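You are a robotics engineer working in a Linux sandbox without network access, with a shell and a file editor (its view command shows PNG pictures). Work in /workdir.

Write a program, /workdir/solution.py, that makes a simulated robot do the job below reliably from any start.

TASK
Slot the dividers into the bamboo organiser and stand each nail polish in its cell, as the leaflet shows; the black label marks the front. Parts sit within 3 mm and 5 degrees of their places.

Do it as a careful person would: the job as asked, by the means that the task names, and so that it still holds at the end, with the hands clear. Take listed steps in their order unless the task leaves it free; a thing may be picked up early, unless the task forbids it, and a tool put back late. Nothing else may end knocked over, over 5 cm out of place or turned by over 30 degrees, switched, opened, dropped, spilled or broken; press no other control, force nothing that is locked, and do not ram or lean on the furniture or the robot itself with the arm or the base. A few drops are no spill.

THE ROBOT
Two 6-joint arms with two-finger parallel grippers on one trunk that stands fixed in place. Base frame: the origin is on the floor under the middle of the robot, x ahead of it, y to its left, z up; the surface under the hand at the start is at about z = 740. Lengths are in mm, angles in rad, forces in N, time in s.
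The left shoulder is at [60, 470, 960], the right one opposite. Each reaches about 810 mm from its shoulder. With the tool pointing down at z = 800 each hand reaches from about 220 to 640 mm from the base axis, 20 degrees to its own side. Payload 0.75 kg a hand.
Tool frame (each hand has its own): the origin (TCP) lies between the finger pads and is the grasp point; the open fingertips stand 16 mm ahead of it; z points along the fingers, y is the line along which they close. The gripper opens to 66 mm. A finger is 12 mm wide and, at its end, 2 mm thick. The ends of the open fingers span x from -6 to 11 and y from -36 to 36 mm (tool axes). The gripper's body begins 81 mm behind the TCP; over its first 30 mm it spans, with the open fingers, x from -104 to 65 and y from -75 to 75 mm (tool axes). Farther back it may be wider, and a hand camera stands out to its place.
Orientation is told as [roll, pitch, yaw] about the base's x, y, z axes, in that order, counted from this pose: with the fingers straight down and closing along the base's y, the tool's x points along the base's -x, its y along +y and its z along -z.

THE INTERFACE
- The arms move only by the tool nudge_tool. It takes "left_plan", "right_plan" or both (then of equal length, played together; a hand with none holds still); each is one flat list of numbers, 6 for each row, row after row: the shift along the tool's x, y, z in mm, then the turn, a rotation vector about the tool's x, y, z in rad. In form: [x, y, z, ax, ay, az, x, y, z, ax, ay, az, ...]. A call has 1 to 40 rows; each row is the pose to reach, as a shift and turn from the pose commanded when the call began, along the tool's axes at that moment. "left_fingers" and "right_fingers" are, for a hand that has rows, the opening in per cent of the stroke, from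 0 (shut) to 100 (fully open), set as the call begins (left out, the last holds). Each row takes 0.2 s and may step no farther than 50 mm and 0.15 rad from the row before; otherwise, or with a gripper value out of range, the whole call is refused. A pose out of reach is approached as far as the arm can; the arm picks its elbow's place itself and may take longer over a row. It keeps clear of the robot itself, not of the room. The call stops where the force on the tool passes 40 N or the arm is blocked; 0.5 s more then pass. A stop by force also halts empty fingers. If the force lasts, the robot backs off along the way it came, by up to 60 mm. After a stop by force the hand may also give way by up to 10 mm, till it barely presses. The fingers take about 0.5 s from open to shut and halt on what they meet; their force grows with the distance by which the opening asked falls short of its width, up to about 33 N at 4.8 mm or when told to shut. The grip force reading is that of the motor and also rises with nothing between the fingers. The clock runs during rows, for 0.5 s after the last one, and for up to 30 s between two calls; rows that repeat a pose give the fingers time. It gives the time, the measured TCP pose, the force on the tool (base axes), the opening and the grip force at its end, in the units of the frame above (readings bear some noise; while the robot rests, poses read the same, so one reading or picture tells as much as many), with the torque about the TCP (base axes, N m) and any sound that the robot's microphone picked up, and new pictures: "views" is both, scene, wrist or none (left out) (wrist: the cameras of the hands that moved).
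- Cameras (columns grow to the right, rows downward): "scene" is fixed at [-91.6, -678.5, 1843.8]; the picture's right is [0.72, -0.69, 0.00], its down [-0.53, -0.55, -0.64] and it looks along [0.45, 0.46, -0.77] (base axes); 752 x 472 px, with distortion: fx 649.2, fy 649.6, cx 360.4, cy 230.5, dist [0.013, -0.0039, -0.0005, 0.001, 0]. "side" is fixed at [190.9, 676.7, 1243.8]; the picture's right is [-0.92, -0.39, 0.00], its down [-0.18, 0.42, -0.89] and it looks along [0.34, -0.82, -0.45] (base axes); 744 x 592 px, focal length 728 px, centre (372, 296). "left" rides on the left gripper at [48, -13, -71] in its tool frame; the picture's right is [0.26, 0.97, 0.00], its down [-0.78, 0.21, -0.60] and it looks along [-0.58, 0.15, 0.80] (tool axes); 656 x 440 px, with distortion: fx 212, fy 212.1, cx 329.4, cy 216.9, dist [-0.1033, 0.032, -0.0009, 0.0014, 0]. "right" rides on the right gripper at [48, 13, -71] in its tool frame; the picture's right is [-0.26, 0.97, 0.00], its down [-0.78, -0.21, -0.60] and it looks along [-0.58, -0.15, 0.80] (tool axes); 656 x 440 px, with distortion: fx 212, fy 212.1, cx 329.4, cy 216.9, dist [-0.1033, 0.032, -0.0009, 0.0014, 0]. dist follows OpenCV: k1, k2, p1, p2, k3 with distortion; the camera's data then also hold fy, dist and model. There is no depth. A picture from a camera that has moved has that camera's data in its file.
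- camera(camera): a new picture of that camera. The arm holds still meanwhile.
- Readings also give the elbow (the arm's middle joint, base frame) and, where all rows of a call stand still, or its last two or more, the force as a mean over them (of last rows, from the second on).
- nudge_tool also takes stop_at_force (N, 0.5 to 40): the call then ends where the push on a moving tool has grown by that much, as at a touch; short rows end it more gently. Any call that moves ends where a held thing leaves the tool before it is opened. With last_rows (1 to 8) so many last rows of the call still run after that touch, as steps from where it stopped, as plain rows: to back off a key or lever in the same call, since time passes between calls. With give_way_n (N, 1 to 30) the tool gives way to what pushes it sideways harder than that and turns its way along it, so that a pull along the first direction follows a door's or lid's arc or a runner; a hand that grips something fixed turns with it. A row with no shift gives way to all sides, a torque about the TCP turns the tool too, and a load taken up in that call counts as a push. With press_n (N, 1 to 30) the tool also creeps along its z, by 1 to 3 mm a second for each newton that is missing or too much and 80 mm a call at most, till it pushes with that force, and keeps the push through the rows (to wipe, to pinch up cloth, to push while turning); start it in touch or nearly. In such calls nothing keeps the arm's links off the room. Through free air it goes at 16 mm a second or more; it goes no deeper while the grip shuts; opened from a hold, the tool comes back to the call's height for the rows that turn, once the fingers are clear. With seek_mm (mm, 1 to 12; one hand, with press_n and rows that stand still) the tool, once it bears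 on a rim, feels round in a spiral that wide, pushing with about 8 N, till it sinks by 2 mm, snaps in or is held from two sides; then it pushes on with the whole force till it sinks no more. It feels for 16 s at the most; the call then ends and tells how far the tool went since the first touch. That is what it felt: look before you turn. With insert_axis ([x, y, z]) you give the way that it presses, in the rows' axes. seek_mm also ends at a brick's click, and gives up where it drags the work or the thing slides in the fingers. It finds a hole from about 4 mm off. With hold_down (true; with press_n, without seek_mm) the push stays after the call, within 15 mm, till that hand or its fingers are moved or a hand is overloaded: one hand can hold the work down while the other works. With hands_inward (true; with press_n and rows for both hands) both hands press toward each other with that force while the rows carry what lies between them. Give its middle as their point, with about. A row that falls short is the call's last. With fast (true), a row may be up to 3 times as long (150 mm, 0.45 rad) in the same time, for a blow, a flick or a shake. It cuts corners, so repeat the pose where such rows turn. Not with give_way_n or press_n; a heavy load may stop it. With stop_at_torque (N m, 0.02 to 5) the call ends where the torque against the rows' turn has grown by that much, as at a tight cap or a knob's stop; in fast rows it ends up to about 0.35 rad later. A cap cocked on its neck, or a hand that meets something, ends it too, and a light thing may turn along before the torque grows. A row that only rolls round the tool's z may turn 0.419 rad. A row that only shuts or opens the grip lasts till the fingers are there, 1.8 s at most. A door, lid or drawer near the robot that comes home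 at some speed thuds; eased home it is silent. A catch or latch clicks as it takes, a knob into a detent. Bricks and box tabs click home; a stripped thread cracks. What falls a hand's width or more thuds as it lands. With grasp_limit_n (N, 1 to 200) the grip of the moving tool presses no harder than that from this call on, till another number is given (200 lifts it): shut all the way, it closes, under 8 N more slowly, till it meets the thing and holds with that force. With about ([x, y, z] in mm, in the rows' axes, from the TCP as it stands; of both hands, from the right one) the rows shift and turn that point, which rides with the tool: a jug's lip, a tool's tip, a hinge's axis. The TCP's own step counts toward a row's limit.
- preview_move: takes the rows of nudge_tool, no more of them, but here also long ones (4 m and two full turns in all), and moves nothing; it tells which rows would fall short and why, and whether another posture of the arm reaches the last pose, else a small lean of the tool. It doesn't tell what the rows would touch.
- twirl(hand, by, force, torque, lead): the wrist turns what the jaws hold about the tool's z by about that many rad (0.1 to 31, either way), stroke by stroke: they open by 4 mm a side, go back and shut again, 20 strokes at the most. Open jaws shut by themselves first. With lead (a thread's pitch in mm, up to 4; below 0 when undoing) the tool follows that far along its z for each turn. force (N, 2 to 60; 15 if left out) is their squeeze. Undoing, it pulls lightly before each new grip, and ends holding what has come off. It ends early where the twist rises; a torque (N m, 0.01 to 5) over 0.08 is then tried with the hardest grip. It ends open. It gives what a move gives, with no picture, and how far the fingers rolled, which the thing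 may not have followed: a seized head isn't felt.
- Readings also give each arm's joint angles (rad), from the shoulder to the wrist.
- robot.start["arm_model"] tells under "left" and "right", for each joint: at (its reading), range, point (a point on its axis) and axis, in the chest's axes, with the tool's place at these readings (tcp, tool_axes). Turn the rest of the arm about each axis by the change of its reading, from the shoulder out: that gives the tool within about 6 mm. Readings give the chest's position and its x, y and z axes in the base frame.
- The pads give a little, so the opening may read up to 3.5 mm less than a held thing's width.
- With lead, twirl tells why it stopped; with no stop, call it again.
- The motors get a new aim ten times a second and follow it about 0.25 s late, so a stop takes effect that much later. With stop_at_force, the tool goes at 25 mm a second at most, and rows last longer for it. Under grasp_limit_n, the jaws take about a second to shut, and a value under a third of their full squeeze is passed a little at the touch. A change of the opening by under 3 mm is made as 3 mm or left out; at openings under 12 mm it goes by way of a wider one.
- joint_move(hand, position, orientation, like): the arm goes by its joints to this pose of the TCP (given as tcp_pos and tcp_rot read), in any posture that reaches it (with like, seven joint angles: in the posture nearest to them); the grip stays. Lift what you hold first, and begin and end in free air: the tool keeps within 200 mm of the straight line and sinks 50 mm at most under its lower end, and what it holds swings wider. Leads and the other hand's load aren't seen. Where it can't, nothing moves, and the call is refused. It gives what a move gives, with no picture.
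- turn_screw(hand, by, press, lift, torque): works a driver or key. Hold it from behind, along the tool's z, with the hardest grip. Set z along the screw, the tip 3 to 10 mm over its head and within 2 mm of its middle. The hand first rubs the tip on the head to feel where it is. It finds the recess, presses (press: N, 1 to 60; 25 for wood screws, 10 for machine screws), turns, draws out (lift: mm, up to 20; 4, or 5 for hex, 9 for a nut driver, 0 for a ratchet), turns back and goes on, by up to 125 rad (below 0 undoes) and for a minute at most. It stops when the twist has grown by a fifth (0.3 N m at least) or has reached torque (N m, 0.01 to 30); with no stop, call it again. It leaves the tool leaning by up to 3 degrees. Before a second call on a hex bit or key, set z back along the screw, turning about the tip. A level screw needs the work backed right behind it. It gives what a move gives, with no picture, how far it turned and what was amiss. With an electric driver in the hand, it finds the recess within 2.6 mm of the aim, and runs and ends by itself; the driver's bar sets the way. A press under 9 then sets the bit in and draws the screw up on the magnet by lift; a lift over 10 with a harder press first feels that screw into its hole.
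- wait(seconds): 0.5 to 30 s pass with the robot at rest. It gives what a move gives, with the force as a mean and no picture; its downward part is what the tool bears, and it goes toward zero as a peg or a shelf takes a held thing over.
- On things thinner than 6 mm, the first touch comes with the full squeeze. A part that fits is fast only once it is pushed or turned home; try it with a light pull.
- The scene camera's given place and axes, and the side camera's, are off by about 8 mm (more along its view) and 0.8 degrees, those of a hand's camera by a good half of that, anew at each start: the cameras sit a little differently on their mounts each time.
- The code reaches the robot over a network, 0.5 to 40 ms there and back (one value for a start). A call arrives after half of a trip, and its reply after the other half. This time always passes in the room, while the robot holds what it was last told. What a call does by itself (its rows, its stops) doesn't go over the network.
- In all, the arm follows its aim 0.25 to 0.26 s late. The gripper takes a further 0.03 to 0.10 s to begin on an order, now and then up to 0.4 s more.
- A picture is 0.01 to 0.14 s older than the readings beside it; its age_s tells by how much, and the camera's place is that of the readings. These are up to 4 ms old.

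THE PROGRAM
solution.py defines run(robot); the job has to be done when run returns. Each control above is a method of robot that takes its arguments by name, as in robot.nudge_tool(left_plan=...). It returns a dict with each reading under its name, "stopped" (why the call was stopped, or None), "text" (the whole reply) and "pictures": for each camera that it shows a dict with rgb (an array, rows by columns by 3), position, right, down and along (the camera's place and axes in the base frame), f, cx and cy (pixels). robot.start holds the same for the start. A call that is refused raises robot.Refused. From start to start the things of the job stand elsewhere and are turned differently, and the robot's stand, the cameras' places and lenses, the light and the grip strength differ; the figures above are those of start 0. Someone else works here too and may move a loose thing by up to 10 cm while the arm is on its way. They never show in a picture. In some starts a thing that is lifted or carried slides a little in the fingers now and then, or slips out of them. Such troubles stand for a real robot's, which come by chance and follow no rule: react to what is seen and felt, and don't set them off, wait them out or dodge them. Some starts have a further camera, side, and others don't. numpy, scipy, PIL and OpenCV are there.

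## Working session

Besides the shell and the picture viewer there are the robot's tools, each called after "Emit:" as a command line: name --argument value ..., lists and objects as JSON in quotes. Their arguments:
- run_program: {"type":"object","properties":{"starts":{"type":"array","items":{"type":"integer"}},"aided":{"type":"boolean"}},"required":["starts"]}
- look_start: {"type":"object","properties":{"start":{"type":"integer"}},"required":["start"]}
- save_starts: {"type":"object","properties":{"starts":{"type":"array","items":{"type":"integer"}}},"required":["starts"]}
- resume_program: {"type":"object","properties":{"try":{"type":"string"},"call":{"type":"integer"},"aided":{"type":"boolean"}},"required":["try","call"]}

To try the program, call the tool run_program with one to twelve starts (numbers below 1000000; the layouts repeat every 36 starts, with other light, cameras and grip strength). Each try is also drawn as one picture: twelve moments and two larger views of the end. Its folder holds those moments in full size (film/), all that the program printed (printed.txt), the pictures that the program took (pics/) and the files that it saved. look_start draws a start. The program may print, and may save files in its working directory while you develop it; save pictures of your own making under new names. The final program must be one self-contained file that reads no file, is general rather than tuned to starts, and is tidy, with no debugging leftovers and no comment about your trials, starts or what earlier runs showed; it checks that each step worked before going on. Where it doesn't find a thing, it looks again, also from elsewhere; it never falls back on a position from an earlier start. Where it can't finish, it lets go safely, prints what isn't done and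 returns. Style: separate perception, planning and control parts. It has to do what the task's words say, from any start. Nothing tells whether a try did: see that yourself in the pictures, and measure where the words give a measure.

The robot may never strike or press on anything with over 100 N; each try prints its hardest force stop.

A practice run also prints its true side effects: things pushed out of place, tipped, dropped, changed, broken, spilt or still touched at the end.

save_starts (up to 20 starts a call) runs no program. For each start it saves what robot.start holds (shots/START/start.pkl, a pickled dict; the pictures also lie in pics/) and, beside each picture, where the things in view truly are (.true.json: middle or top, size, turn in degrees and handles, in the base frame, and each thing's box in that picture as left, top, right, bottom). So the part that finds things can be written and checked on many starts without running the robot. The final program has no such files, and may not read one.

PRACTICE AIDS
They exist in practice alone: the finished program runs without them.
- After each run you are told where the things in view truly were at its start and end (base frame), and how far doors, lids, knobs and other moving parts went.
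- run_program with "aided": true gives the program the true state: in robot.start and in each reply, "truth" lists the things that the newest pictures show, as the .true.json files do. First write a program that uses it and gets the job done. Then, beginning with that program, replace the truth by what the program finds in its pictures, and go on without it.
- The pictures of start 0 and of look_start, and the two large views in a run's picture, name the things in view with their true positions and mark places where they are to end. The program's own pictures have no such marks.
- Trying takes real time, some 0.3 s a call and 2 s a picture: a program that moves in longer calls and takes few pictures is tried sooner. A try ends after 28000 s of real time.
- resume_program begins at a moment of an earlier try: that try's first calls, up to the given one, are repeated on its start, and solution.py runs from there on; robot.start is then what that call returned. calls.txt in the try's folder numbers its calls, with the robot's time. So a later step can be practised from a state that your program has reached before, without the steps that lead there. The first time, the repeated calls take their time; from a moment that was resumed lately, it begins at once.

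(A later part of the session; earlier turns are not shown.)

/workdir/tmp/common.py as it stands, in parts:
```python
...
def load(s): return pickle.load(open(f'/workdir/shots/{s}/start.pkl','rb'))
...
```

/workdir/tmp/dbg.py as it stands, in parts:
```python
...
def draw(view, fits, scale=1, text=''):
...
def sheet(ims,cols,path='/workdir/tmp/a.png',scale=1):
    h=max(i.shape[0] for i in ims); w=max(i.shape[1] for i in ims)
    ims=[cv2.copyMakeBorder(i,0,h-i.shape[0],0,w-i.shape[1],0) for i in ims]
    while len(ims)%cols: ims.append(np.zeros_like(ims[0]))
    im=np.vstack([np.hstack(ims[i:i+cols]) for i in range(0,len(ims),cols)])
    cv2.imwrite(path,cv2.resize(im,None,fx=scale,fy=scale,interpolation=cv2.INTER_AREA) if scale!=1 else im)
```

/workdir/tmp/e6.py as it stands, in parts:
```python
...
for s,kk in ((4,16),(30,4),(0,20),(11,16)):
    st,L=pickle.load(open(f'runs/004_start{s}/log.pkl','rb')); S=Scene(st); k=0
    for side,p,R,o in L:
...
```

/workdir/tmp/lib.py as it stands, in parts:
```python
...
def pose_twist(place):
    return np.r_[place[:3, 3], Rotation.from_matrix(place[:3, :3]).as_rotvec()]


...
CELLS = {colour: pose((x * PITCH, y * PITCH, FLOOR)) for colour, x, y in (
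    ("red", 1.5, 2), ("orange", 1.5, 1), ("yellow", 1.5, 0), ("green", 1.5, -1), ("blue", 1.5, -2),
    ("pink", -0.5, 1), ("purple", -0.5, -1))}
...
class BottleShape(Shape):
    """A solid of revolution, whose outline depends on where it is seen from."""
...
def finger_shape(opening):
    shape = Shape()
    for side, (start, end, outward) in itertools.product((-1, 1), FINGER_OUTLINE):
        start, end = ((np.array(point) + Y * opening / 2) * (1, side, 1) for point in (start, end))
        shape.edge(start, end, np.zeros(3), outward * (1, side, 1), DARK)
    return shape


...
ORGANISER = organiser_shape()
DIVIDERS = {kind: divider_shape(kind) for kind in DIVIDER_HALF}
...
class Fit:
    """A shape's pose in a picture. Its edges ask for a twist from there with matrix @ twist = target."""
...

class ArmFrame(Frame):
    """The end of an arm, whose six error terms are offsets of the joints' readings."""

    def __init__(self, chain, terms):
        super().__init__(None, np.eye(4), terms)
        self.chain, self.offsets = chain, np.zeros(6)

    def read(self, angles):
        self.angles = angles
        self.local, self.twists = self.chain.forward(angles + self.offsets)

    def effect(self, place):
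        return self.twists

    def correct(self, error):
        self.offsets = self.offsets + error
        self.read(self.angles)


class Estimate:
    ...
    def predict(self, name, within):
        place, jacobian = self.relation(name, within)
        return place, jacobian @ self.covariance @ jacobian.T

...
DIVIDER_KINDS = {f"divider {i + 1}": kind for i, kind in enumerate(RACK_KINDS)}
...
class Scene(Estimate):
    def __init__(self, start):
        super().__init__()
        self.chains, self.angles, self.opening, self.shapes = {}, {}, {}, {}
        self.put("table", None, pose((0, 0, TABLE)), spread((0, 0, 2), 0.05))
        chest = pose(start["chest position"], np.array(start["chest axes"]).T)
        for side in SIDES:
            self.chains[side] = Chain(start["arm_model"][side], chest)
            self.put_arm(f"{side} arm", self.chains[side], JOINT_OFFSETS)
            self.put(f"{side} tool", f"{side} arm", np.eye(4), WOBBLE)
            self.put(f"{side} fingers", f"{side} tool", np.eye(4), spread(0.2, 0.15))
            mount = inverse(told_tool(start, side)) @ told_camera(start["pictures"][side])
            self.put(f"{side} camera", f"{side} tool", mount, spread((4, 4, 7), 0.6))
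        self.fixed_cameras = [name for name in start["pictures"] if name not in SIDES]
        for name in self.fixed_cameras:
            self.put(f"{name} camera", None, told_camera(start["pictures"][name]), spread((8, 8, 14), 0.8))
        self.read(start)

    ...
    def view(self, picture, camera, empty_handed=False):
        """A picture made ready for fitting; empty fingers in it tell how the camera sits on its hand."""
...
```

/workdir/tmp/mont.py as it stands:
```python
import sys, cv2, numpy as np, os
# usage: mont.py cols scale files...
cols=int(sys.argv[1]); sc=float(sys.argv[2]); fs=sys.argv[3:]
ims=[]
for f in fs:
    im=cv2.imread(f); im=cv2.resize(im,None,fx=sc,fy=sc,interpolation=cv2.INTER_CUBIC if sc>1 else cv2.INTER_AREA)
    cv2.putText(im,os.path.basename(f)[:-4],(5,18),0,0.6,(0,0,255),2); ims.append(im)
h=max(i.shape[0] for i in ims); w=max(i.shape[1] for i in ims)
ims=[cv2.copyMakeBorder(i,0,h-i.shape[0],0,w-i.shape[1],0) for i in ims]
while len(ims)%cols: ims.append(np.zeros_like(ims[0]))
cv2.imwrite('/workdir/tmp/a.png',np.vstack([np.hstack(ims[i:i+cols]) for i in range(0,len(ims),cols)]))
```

```bash
cd /workdir && head -c 9000 runs/007_start4/printed.txt | cut -c1-220
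```

```text
[0] t=0 survey
   [4] left : orgr 0.96/381 s0.9 orgr 0.98/380 s1.8 orgr 0.97/381 s1.5 orgr 0.54/376 s4.7 orgr 0.63/355 s2.2 orgr 0.96/381 s4.0 rack 0.92/927 s0.7 rack 0.92/927 s1.5 rack 0.92/927 s1.4 rack 0.91/927 s1.9 rack 0.92
   [5] right: orgr 1.00/436 s1.8 redd 1.00/33 s1.0 redd 0.12/39 s2.6 redd 0.41/23 s0.6 orae 0.87/39 s1.1 orae 0.09/22 s1.4 orae 0.87/39 s0.8 yelw 0.93/45 s0.8 gren 0.79/29 s1.2 gren 0.79/29 s0.5 blue 0.87/47 s0.7 
[5] t=4 slide
   [7] left : orgr 0.95/245 s2.2
   [8] right: orgr 0.96/209 s3.2
   [16] left : orgr 0.92/364 s1.6
   [17] right: orgr 0.96/307 s2.0
[17] t=28 take_divider divider 2
   [19] left : rack 0.96/1307 s1.7
[24] t=45 put_divider divider 2
   [26] left : orgr 0.83/399 s3.7 div2 0.26/123 s0.5
   [27] right: orgr 0.78/359 s3.4 div2 0.45/102 s1.9
  hover 2.44 [2.3  2.07] [1.92 3.99]
   [30] left : orgr 0.82/392 s2.3 div2 0.28/126 s0.5
  hover -2.96 [-2.46 -3.05] [-1.47 -3.07]
   [31] right: orgr 0.77/361 s1.0 div2 0.43/107 s2.0
  hover 1.32 [ 0.62 -0.38] [-0.55 -1.05]
  hover 2.23 [-0.9  -0.24] [-1.34 -1.47]
  hover 1.59 [-0.53 -1.81] [-1.37 -1.71]
  hover -0.22 [0.51 0.01] [-1.61 -0.96]
  down 26 0.31 [0.47 0.66] [28.43 29.68] [3.1, -3.5, 5.2]
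  wiggled 0.32 [-0.11 -0.82] [20.57 21.44] [-11.5, 17.3, 1.2]
  down 0 4.22 [2.7  0.23] [15.49 20.45] [-3.8, 5.6, 17.1]
  wiggled 2.49 [ 1.28 -0.52] [16.79 20.31] [-12.4, 18.0, 7.6]
  wiggled 2.99 [ 0.63 -0.1 ] [15.99 20.17] [-10.9, 17.0, 6.3]
  wiggled 3.07 [ 0.68 -0.85] [15.86 19.59] [-11.7, 16.3, 7.4]
  seated {'divider 2', 'organiser'} (np.float64(-3.304012443633745), array([-0.54,  0.15]), array([20.39, -0.52]))
   [44] right: orgr 0.66/530 s0.9 div2 0.63/133 s3.9
[44] t=86 take_divider divider 4
   [46] left : rack 0.94/1232 s3.9
[51] t=100 put_divider divider 4
   [53] left : orgr 0.55/662 s1.5 orgr 0.55/672 s1.9 orgr 0.60/653 s1.9 orgr 0.56/673 s1.9 orgr 0.60/652 s2.0 orgr 0.52/733 s2.0 orgr 0.55/673 s2.1 div4 0.31/129 s0.9
   [54] right: orgr 0.55/403 s1.0 div4 0.53/107 s3.1
  hover -0.74 [0.85 1.4 ] [0.58 0.98]
   [57] left : orgr 0.57/656 s0.7 div4 0.30/130 s0.8
  hover -3.16 [-0.26  1.71] [-0.93 -0.9 ]
   [58] right: orgr 0.56/399 s1.5 div4 0.55/110 s3.2
  hover 0.59 [0.23 0.13] [-0.38  0.22]
  down 26 2.75 [1.42 2.1 ] [35.7  40.87] [-4.6, 7.2, 14.6]
  wiggled 2.03 [1.8  2.04] [34.43 37.98] [-7.8, 15.0, 10.4]
  wiggled 2.92 [1.93 2.06] [34.05 37.89] [-9.2, 17.9, 10.0]
  wiggled 2.23 [1.97 3.02] [34.34 37.85] [-10.1, 16.3, 10.7]
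  down 0 8.43 [4.   4.06] [11.65 20.9 ] [3.6, -4.5, 15.3]
  wiggled 2.93 [1.55 1.9 ] [13.05 17.55] [-8.6, 15.9, 9.1]
  wiggled 1.5 [1.58 1.4 ] [13.23 15.2 ] [-10.9, 20.2, 9.3]
  wiggled -2.12 [-0.22  0.12] [5.26 4.38] [-3.4, 9.8, 5.8]
  seated set() (np.float64(0.0), array([ 0., -0.]), array([-0., -0.]))
   [70] right: orgr 0.48/534 s0.8 orgr 0.32/339 s2.4 orgr 0.30/338 s1.9 orgr 0.26/390 s2.8 orgr 0.51/538 s1.9 orgr 0.30/337 s3.1 orgr 0.32/266 s3.0 div4 0.31/123 s2.6
[70] t=151 take_divider divider 6
   [72] left : rack 0.96/953 s3.1
[78] t=169 put_divider divider 6
   [80] left : orgr 0.36/791 s0.8 orgr 0.20/758 s2.4 orgr 0.16/735 s2.6 orgr 0.20/753 s3.1 orgr 0.23/781 s1.5 div6 0.28/131 s1.4
   [81] right: orgr 0.51/480 s1.4 orgr 0.34/358 s2.0 orgr 0.33/383 s2.4 orgr 0.19/346 s2.1 orgr 0.31/354 s1.7 orgr 0.22/488 s2.2 orgr 0.34/357 s2.1 div6 0.45/109 s2.0
  hover 3.27 [3.16 0.73] [1.62 4.38]
   [84] left : orgr 0.35/768 s0.7 orgr 0.18/760 s2.5 div6 0.25/131 s1.3
  hover -0.82 [-2.33 -2.37] [-0.83 -2.07]
   [85] right: orgr 0.53/492 s1.1 orgr 0.33/351 s2.0 orgr 0.32/383 s2.4 orgr 0.26/336 s1.7 orgr 0.31/357 s1.8 orgr 0.32/352 s2.0 orgr 0.21/396 s1.2 div6 0.49/110 s2.2
  hover 0.0 [-1.79 -1.41] [-0.1  -0.43]
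  hover -0.17 [1.42 0.64] [-0.14 -0.39]
  hover -0.73 [-1.33 -1.92] [ 0.1  -0.76]
  hover 0.45 [ 0.11 -0.09] [-2.62 -1.26]
  down 26 -0.34 [-0.63 -0.48] [28.63 28.51] [-0.3, 0.5, 5.5]
  wiggled 0.81 [-0.42 -0.12] [21.95 24.07] [-3.3, 10.5, 8.6]
  down 0 3.8 [0.56 0.39] [13.97 18.86] [-5.4, 10.3, 16.7]
  wiggled 3.38 [0.8  1.07] [13.84 17.13] [-7.2, 17.2, 11.4]
  wiggled 2.99 [-2.18 -0.98] [12.28 14.99] [-8.5, 17.0, 9.0]
  wiggled 2.71 [-2.46 -1.7 ] [11.29 13.96] [-8.8, 16.4, 9.5]
  seated set() (np.float64(2.842170943040401e-14), array([ 0., -0.]), array([-0., -0.]))
   [98] right: orgr 0.50/648 s1.9 orgr 0.31/419 s2.3 orgr 0.28/387 s1.9 orgr 0.29/385 s2.2 orgr 0.20/327 s1.1 orgr 0.34/318 s2.4 orgr 0.22/389 s1.8 div6 0.54/125 s4.8
[98] t=216 take_divider divider 1
   [100] left : rack 0.97/936 s2.0
[105] t=232 put_divider divider 1
   [107] left : orgr 0.33/1191 s2.1 orgr 0.15/673 s0.8 orgr 0.33/973 s1.8 orgr 0.22/1112 s2.6 orgr 0.35/433 s1.8 orgr 0.33/965 s1.5 orgr 0.09/961 s2.1 div1 0.18/128 s0.9
   [108] right: orgr 0.31/456 s0.9 orgr 0.28/327 s2.8 orgr 0.32/449 s2.4 orgr 0.26/662 s3.7 orgr 0.21/369 s1.5 orgr 0.22/365 s2.3 orgr 0.19/398 s2.1 div1 0.43/128 s2.8
  hover -3.43 [1.23 1.59] [-2.4  -3.79]
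   [111] left : orgr 0.28/1165 s2.1 orgr 0.23/1029 s2.2 orgr 0.27/1161 s2.4 orgr 0.36/1082 s1.4 orgr 0.10/909 s0.8 orgr 0.07/882 s1.0 orgr 0.25/1011 s1.5 div1 0.21/128 s0.7
  hover -0.06 [-3.08 -4.01] [3.77 4.56]
   [112] right: orgr 0.34/425 s1.0 orgr 0.29/293 s3.7 orgr 0.28/296 s2.8 orgr 0.36/409 s2.8 orgr 0.20/601 s2.6 orgr 0.27/323 s2.0 orgr 0.22/300 s3.9 div1 0.52/127 s3.1
  hover -0.18 [-0.38 -0.32] [-1.68 -2.5 ]
  down 26 1.86 [-3.3  -2.26] [36.16 38.13] [-2.1, 1.7, 18.9]
  wiggled 0.83 [-6.52 -6.21] [32.82 34.99] [-6.5, 8.3, 9.8]
  wiggled 1.66 [-7.29 -7.07] [31.75 33.65] [-7.6, 13.0, 9.8]
  wiggled 2.45 [-6.26 -5.97] [30.31 32.33] [-7.4, 12.8, 10.4]
  down 0 3.49 [-6.38 -6.77] [ 8.18 12.01] [-0.9, 1.2, 13.8]
  wiggled 1.3 [-3.33 -3.04] [3.77 5.29] [-4.4, 7.4, 10.0]
  wiggled 3.76 [-4.19 -2.22] [-1.26  0.55] [-4.6, 9.2, 7.8]
  seated set() (np.float64(1.4210854715202004e-14), array([-0., -0.]), array([-0., -0.]))
   [123] right: orgr 0.31/615 s1.4 orgr 0.23/533 s0.8 orgr 0.28/330 s4.1 orgr 0.27/410 s3.2 orgr 0.38/517 s2.8 orgr 0.30/333 s3.0 orgr 0.34/473 s3.0 div1 0.22/113 s1.3
[123] t=281 take_divider divider 3
   [125] left : rack 0.97/714 s1.8
[130] t=296 put_divider divider 3
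   [132] left : orgr 0.08/1481 s1.3 orgr 0.29/1148 s1.5 orgr 0.29/1148 s1.4 orgr 0.22/1107 s1.4 orgr 0.24/1220 s1.7 orgr 0.31/1344 s2.0 orgr 0.10/1111 s1.0 div3 0.23/126 s1.7
   [133] right: orgr 0.29/493 s0.5 orgr 0.30/514 s2.2 orgr 0.31/514 s1.2 orgr 0.14/347 s1.4 orgr 0.28/528 s3.4 orgr 0.11/381 s1.4 orgr 0.18/451 s1.3 div3 0.52/128 s1.2
  hover 10.6 [3.7 4.2] [4.53 8.27]
   [136] left : orgr 0.05/1459 s0.5 orgr 0.25/1106 s1.0 orgr 0.25/1142 s1.0 orgr 0.19/1109 s2.2 orgr 0.21/1214 s2.0 orgr 0.22/1333 s1.8 orgr 0.06/1250 s1.0 div3 0.13/126 s0.2
  hover 10.04 [1.39 2.44] [2.12 5.86]
   [137] right: orgr 0.25/483 s0.9 orgr 0.11/443 s1.2 orgr 0.12/435 s2.9 orgr 0.12/509 s0.9 orgr 0.12/440 s0.9 orgr 0.36/457 s2.7 orgr 0.10/432 s3.0 div3 0.23/129 s1.9
  hover 7.95 [0.89 0.99] [3.45 5.9 ]
  hover 6.52 [0.25 1.2 ] [3.55 5.5 ]
  hover 6.81 [-0.7   0.42] [2.96 5.27]
  hover 6.63 [-0.43  0.63] [3.14 5.52]
[142] !! nudge_tool stopped in row 6 (left hand): the force on the tool passed its limit at 45 N (the readings are from after the stop); the commanded pose is now the measured one ['stops so far: 1, the hardest at 45 N',
  down 26 7.81 [-1.27  0.46] [49.82 53.52] [0.2, 2.2, 5.6]
  wiggled 4.9 [-7.15 -7.51] [48.33 51.13] [-5.9, 10.9, 15.9]
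  wiggled 2.65 [-5.24 -5.81] [39.35 39.37] [-8.6, 13.9, 9.6]
  wiggled -0.69 [-3.1  -2.31] [24.37 22.83] [-8.4, 15.1, 8.5]
  down 0 1.12 [-4.12 -1.98] [7.76 8.47] [-4.4, 4.0, 24.9]
  wiggled 5.13 [-6.27 -3.5 ] [4.65 6.32] [-10.4, 18.0, 20.7]
  wiggled 5.28 [-9.01 -7.32] [-0.79  0.74] [-7.0, 11.7, 16.4]
  seated {'divider 3'} (np.float64(-5.911789804294543), array([ 0.26, -0.12]), array([25.44, -4.28]))
   [151] right: orgr 0.25/753 s3.3 orgr 0.33/717 s1.9 orgr 0.32/517 s2.6 orgr 0.27/751 s1.9 orgr 0.29/454 s3.0 orgr 0.28/413 s0.9 orgr 0.29/461 s1.4 div3 0.69/121 s6.1
[151] t=353 take_divider divider 5
   [153] left : rack 0.97/511 s3.5
[161] t=373 put_divider divider 5
   [163] left : orgr 0.09/1644 s4.1 orgr 0.24/938 s2.9 orgr 0.16/1534 s1.4 orgr 0.24/1441 s2.7 orgr 0.22/1347 s1.9 orgr 0.27/1481 s1.6 orgr 0.06/1497 s1.4 div5 0.16/135 s0.4
   [164] right: orgr 0.20/597 s2.8 orgr 0.30/562 s1.7 orgr 0.29/566 s3.1 orgr 0.29/553 s2.2 orgr 0.22/569 s2.7 orgr 0.22/632 s2.8 orgr 0.29/557 s3.4 div5 0.64/123 s2.8
  hover 2.45 [1.49 0.03] [-5.35 -2.45]
   [167] left : orgr 0.10/1566 s3.7 orgr 0.24/1400 s2.3 orgr 0.24/1402 s1.9 orgr 0.24/1599 s1.6 orgr 0.16/1562 s1.6 orgr 0.24/1555 s2.8 orgr 0.26/1598 s1.7 div5 0.22/133 s0.4
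  hover -0.19 [1.67 1.49] [1.34 0.94]
   [168] right: orgr 0.27/610 s3.4 orgr 0.35/536 s1.7 orgr 0.36/540 s2.5 orgr 0.25/584 s1.2 orgr 0.35/535 s1.7 orgr 0.18/685 s1.4 orgr 0.26/591 s3.6 div5 0.65/125 s1.4
  hover 0.67 [0.5  1.16] 
```

View /workdir/runs/007_start4/film.png

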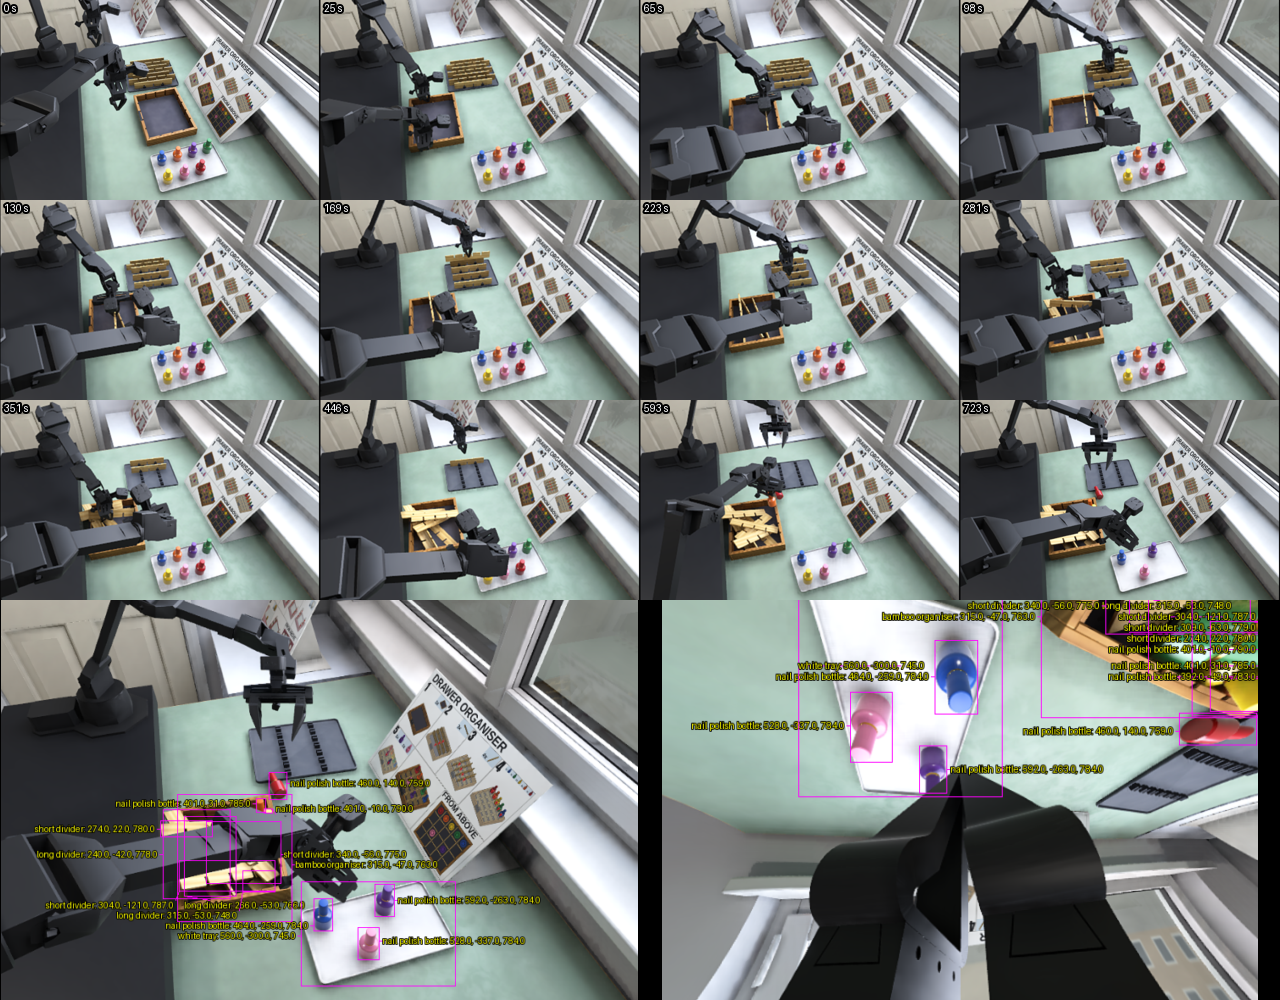

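```bash
cd /workdir && ls runs/007_start4 | head -30 | tr '\n' ' '; python tmp/mont.py 2 0.8 runs/007_start4/d019.jpg runs/007_start4/d026.jpg runs/007_start4/d027.jpg runs/007_start4/d044.jpg
```

```text
calls.txt d004.jpg d005.jpg d007.jpg d008.jpg d016.jpg d017.jpg d019.jpg d026.jpg d027.jpg d030.jpg d031.jpg d044.jpg d046.jpg d053.jpg d054.jpg d057.jpg d058.jpg d070.jpg d072.jpg d080.jpg d081.jpg d084.jpg d085.jpg d098.jpg d100.jpg d107.jpg d108.jpg d111.jpg d112.jpg 
```

View /workdir/tmp/a.png

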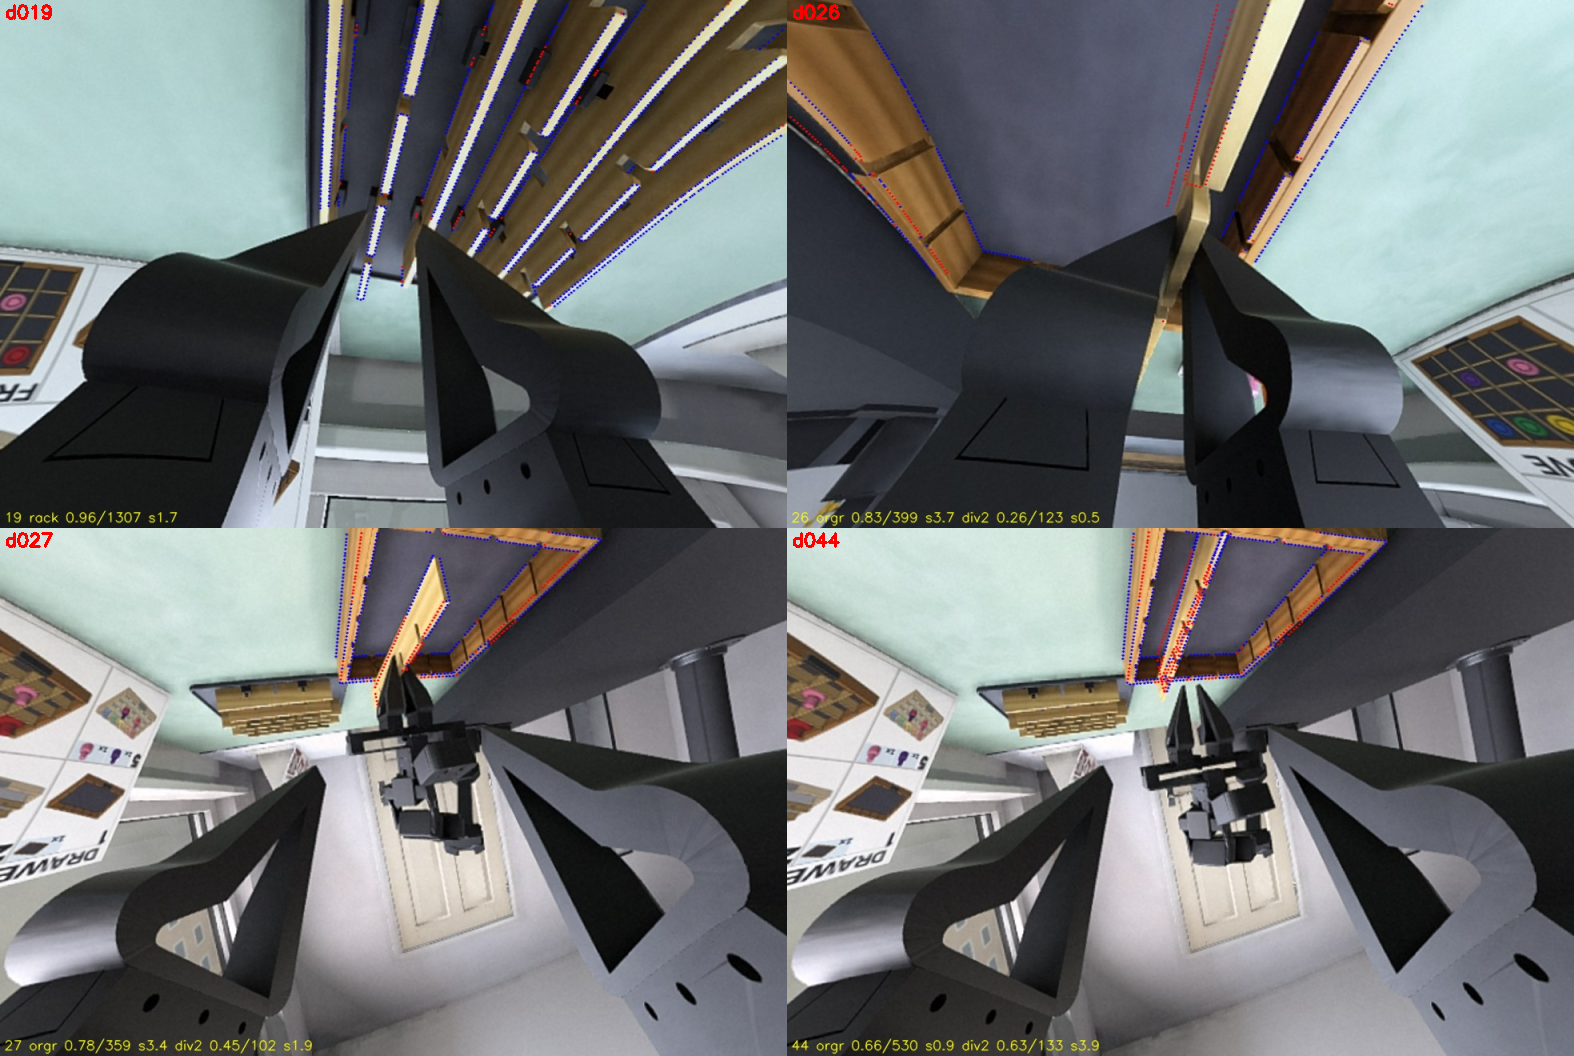

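```bash
cd /workdir && cat tmp/dbg.py tmp/common.py tmp/mont.py; ls runs/007_start4/pics | head -8; cat runs/007_start4/pics/$(ls runs/007_start4/pics | grep json | sed -n 6p)
```

```text
import cv2, numpy as np
def draw(view, fits, scale=1, text=''):
    im = view.rgb[:, :, ::-1].astype(np.uint8).copy()
    cs,_=cv2.findContours(1-view.free,cv2.RETR_LIST,cv2.CHAIN_APPROX_NONE); cv2.drawContours(im,cs,-1,(255,0,255),1)
    im = cv2.resize(im, None, fx=scale, fy=scale, interpolation=cv2.INTER_CUBIC)
    for f in fits:
        if not hasattr(f,'pixels'): continue
        for p, g in zip(f.pixels, f.good):
            cv2.circle(im, tuple(int(round(16*v)) for v in (p + 0.5) * scale - 0.5), 12 if scale<2 else 18, (255, 0, 0) if g else (0, 0, 255), -1, cv2.LINE_AA, 4)
    cv2.putText(im,text,(5,im.shape[0]-8),0,0.55,(0,255,255),1,cv2.LINE_AA)
    return im
def sheet(ims,cols,path='/workdir/tmp/a.png',scale=1):
    h=max(i.shape[0] for i in ims); w=max(i.shape[1] for i in ims)
    ims=[cv2.copyMakeBorder(i,0,h-i.shape[0],0,w-i.shape[1],0) for i in ims]
    while len(ims)%cols: ims.append(np.zeros_like(ims[0]))
    im=np.vstack([np.hstack(ims[i:i+cols]) for i in range(0,len(ims),cols)])
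    cv2.imwrite(path,cv2.resize(im,None,fx=scale,fy=scale,interpolation=cv2.INTER_AREA) if scale!=1 else im)
import pickle, cv2, numpy as np, json, glob
def load(s): return pickle.load(open(f'/workdir/shots/{s}/start.pkl','rb'))
def truth(s):
    th={}
    for f in glob.glob(f'/workdir/shots/{s}/pics/*.true.json'):
        for t in json.load(open(f))['things']:
            th[(t['name'],tuple(t['centre']))]=t
    return list(th.values())
def proj(p,X):
    X=np.asarray(X,float)
    R=np.array([p['right'],p['down'],p['along']])
    c=(X-np.array(p['position']))@R.T
    x=c[...,0]/c[...,2]; y=c[...,1]/c[...,2]
    k=p.get('dist',np.zeros(5)); r2=x*x+y*y
    a=1+k[0]*r2+k[1]*r2**2+k[4]*r2**3
    xd=x*a+2*k[2]*x*y+k[3]*(r2+2*x*x); yd=y*a+k[2]*(r2+2*y*y)+2*k[3]*x*y
    return np.stack([p['f']*xd+p['cx'],p.get('fy',p['f'])*yd+p['cy']],-1)
def ortho(p,z,x0,x1,y0,y1,res=1.0):
    xs=np.arange(x1,x0,-res); ys=np.arange(y1,y0,-res)
    X,Y=np.meshgrid(xs,ys,indexing='ij')
    uv=proj(p,np.stack([X,Y,np.full_like(X,z)],-1)).astype(np.float32)
    return cv2.remap(p['rgb'][:,:,::-1],uv[...,0],uv[...,1],cv2.INTER_LINEAR)
import sys, cv2, numpy as np, os
# usage: mont.py cols scale files...
cols=int(sys.argv[1]); sc=float(sys.argv[2]); fs=sys.argv[3:]
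ims=[]
for f in fs:
    im=cv2.imread(f); im=cv2.resize(im,None,fx=sc,fy=sc,interpolation=cv2.INTER_CUBIC if sc>1 else cv2.INTER_AREA)
    cv2.putText(im,os.path.basename(f)[:-4],(5,18),0,0.6,(0,0,255),2); ims.append(im)
h=max(i.shape[0] for i in ims); w=max(i.shape[1] for i in ims)
ims=[cv2.copyMakeBorder(i,0,h-i.shape[0],0,w-i.shape[1],0) for i in ims]
while len(ims)%cols: ims.append(np.zeros_like(ims[0]))
cv2.imwrite('/workdir/tmp/a.png',np.vstack([np.hstack(ims[i:i+cols]) for i in range(0,len(ims),cols)]))
000_left.json
000_left.png
000_right.json
000_right.png
000_scene.json
000_scene.png
000_side.json
000_side.png
{"position": [322.9, -176.7, 1074.2], "right": [0.2254, 0.9673, 0.1165], "down": [0.3836, -0.198, 0.902], "along": [0.8956, -0.1586, -0.4157], "f": 212.0, "cx": 329.4, "cy": 216.9, "fy": 212.1, "dist": [-0.1033, 0.032, -0.0009, 0.0014, 0], "model": "radial", "age_s": 0.032}
```

```bash
cd /workdir && ls runs/007_start4/pics | sed -n 9,40p | tr '\n' ' '; head -12 runs/007_start4/calls.txt | cut -c1-200
cat > tmp/rp.py <<'E'
# replay helper: restores the scene at a look of a run
import sys, pickle, json, glob, copy
sys.path.insert(0,'/workdir/tmp')
from lib import *
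import lib
from dbg import *
np.set_printoptions(precision=2,suppress=True,linewidth=200)
class Run:
    def __init__(s,name):
        s.dir=glob.glob('/workdir/runs/%s*'%name)[0]; s.d=pickle.load(open(s.dir+'/log.pkl','rb'))
        s.looks={l[0]:l for l in s.d['looks']}; s.order=[l[0] for l in s.d['looks']]
        s.files=sorted(f for f in glob.glob(s.dir+'/pics/*.png') if not f.split('/')[-1].startswith('000'))
    def pic(s,f):
        p=json.load(open(f[:-4]+'.json')); p['rgb']=cv2.imread(f)[:,:,::-1].copy(); return p
    def start(s):
        st=dict(s.d['start']); st['pictures']={f.split('_')[-1][:-4]:s.pic(f) for f in sorted(glob.glob(s.dir+'/pics/000_*.png'))}; return st
    def picture(s,n): return s.pic(s.files[s.order.index(n)])
    def truth(s,n): return s.d['log'][n-1][2].get('truth')
    def scene(s,n):
        sc=Scene(s.start()); _,cam,frames,cov,angles,opening,shapes=s.looks[n][:7]
        sc.frames={}
        for k,(v,t) in frames.items():
            f=object.__new__(getattr(lib,t)); f.__dict__.update(v)
            if t=='ArmFrame': f.chain=sc.chains[k.split()[0]]
            sc.frames[k]=f
        sc.covariance=cov.astype(float); sc.angles=dict(angles); sc.opening=dict(opening)
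        sc.shapes={k:(ORGANISER if k=='organiser' else BottleShape(k) if k in CELLS else DIVIDERS[DIVIDER_KINDS[k]]) for k in shapes}
        return sc,sc.view(s.picture(n),cam)
E
cat > tmp/t1.py <<'E'
from rp import *
r=Run('007'); ims=[]
for n in (4,7,19,26):
    sc,v=r.scene(n); v.free[3:-3,3:-3]=1
    g,c=sc.predict('left fingers',v.camera)
    f=Fit(v,finger_shape(sc.opening['left']),g,c,[])
    print(n,sc.opening,f.share,f.in_view,sc.frames['left camera'].local[:3,3],np.sqrt(np.diag(c))[:3], pose_twist(sc.frames['left fingers'].local))
    ims.append(draw(v,[f],1.5,str(n)))
sheet(ims,2,scale=0.8)
E
cd tmp && python t1.py
```

```text
004_left.json 004_left.png 005_right.json 005_right.png 009_left.json 009_left.png 010_right.json 010_right.png 020_left.json 020_left.png 021_right.json 021_right.png 024_left.json 024_left.png 033_left.json 033_left.png 034_right.json 034_right.png 037_left.json 037_left.png 038_right.json 038_right.png 055_right.json 055_right.png 058_left.json 058_left.png 067_left.json 067_left.png 068_right.json 068_right.png 071_left.json 071_left.png 1 1.4 s joint_move
2 2.6 s joint_move
3 3.8 s nudge_tool
4 3.8 s camera
5 6.5 s camera
6 12.3 s nudge_tool
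7 12.3 s camera
8 12.5 s camera
9 13.8 s nudge_tool
10 15.4 s nudge_tool
11 16.5 s nudge_tool
12 17.8 s nudge_tool
4 {'left': 66.0, 'right': 66.0} 0.9285714285714286 168 [ 49.85  -7.13 -64.83] [0.49 0.28 0.21] [-0.01 -0.01 -0.01 -0.    0.   -0.  ]
7 {'left': 38.0, 'right': 38.0} 0.018633540372670808 161 [ 49.88  -7.14 -64.81] [0.48 0.28 0.21] [-0.01 -0.01 -0.01 -0.    0.   -0.  ]
19 {'left': 21.8, 'right': 65.8} 0.025477707006369428 157 [ 49.74  -7.77 -64.9 ] [0.44 0.26 0.21] [-0.   -0.05 -0.06 -0.    0.   -0.  ]
26 {'left': 4.2, 'right': 65.8} 0.020134228187919462 149 [ 49.79  -8.02 -64.79] [0.4  0.24 0.21] [-0.   -0.04 -0.06 -0.    0.   -0.  ]
```

View /workdir/tmp/a.png

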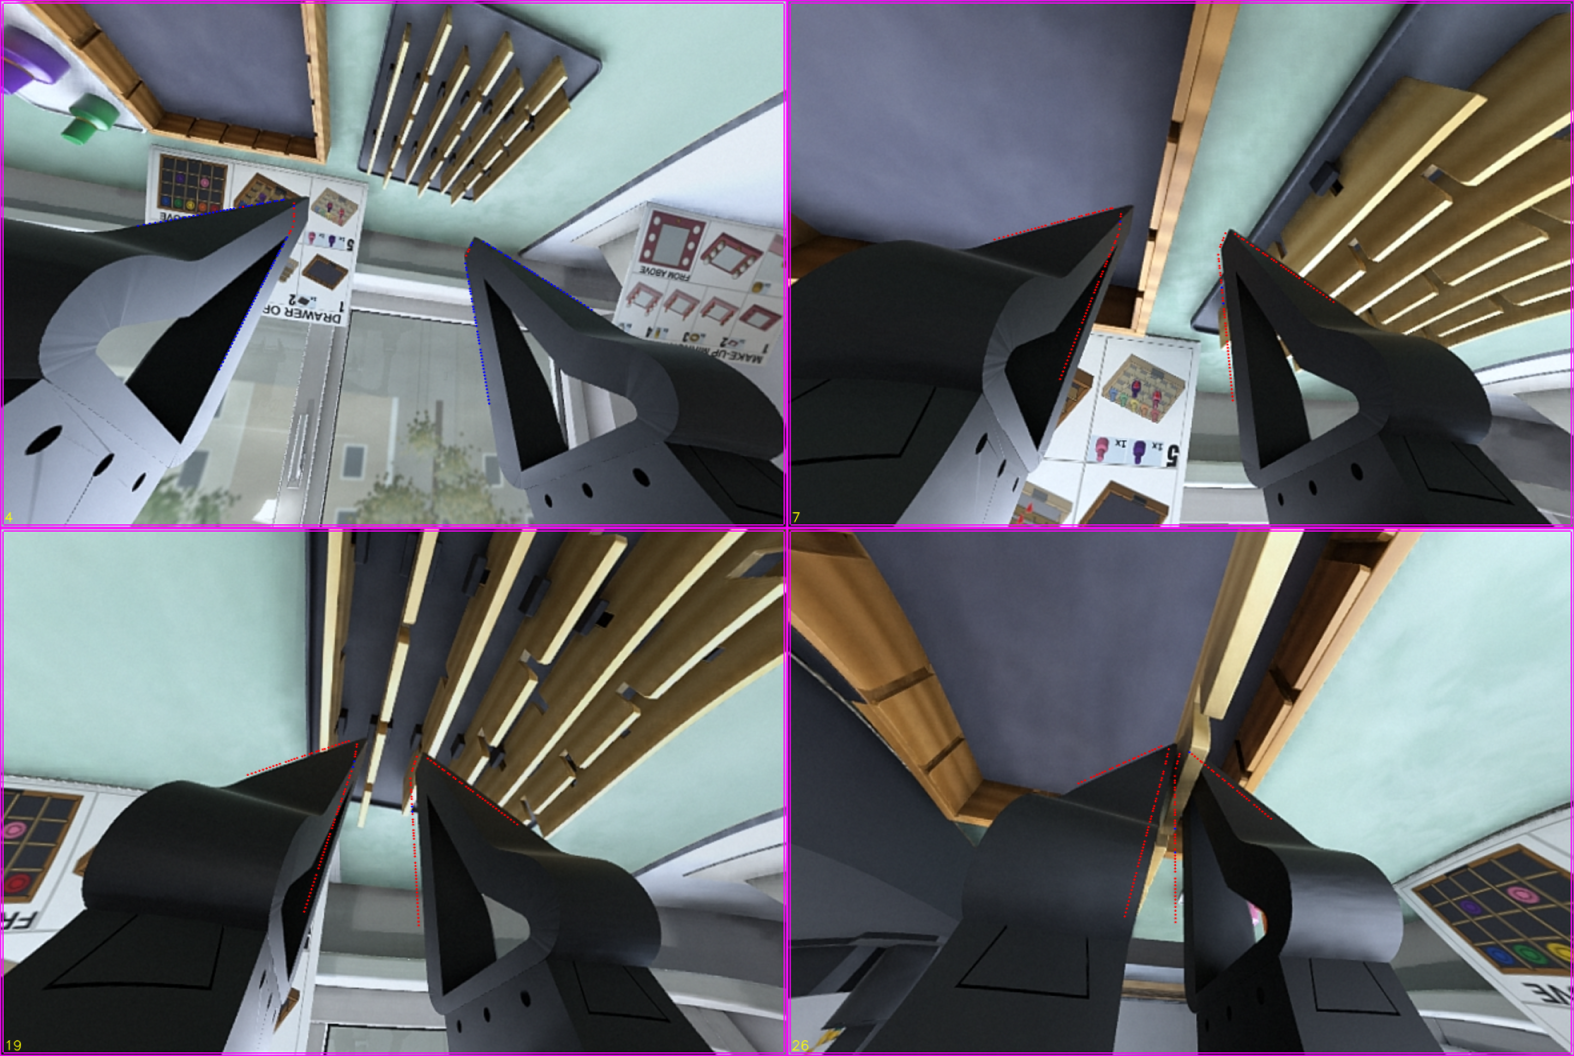

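```bash
cd /workdir/tmp && cat > t2.py <<'E'
from rp import *
r=Run('007'); ims=[]
for n in (4,7):
    p=r.picture(n); im=(255*(p['rgb'][:,:,::-1]/255.)**0.6).astype(np.uint8)
    x0,x1,y0,y1=60,600,150,440; k=3
    im=cv2.resize(im[y0:y1,x0:x1],None,fx=k,fy=k,interpolation=cv2.INTER_CUBIC)
    for x in range(x0+20-x0%20,x1,20): cv2.line(im,(int((x-x0+.5)*k),0),(int((x-x0+.5)*k),8),(0,0,255)); cv2.putText(im,str(x),(int((x-x0)*k)-12,20),0,0.35,(0,0,255))
    for y in range(y0+20-y0%20,y1,20): cv2.line(im,(0,int((y-y0+.5)*k)),(8,int((y-y0+.5)*k)),(0,0,255)); cv2.putText(im,str(y),(10,int((y-y0)*k)+4),0,0.35,(0,0,255))
    ims.append(im)
sheet(ims,1)
E
python t2.py
```

```text
(no output)
```

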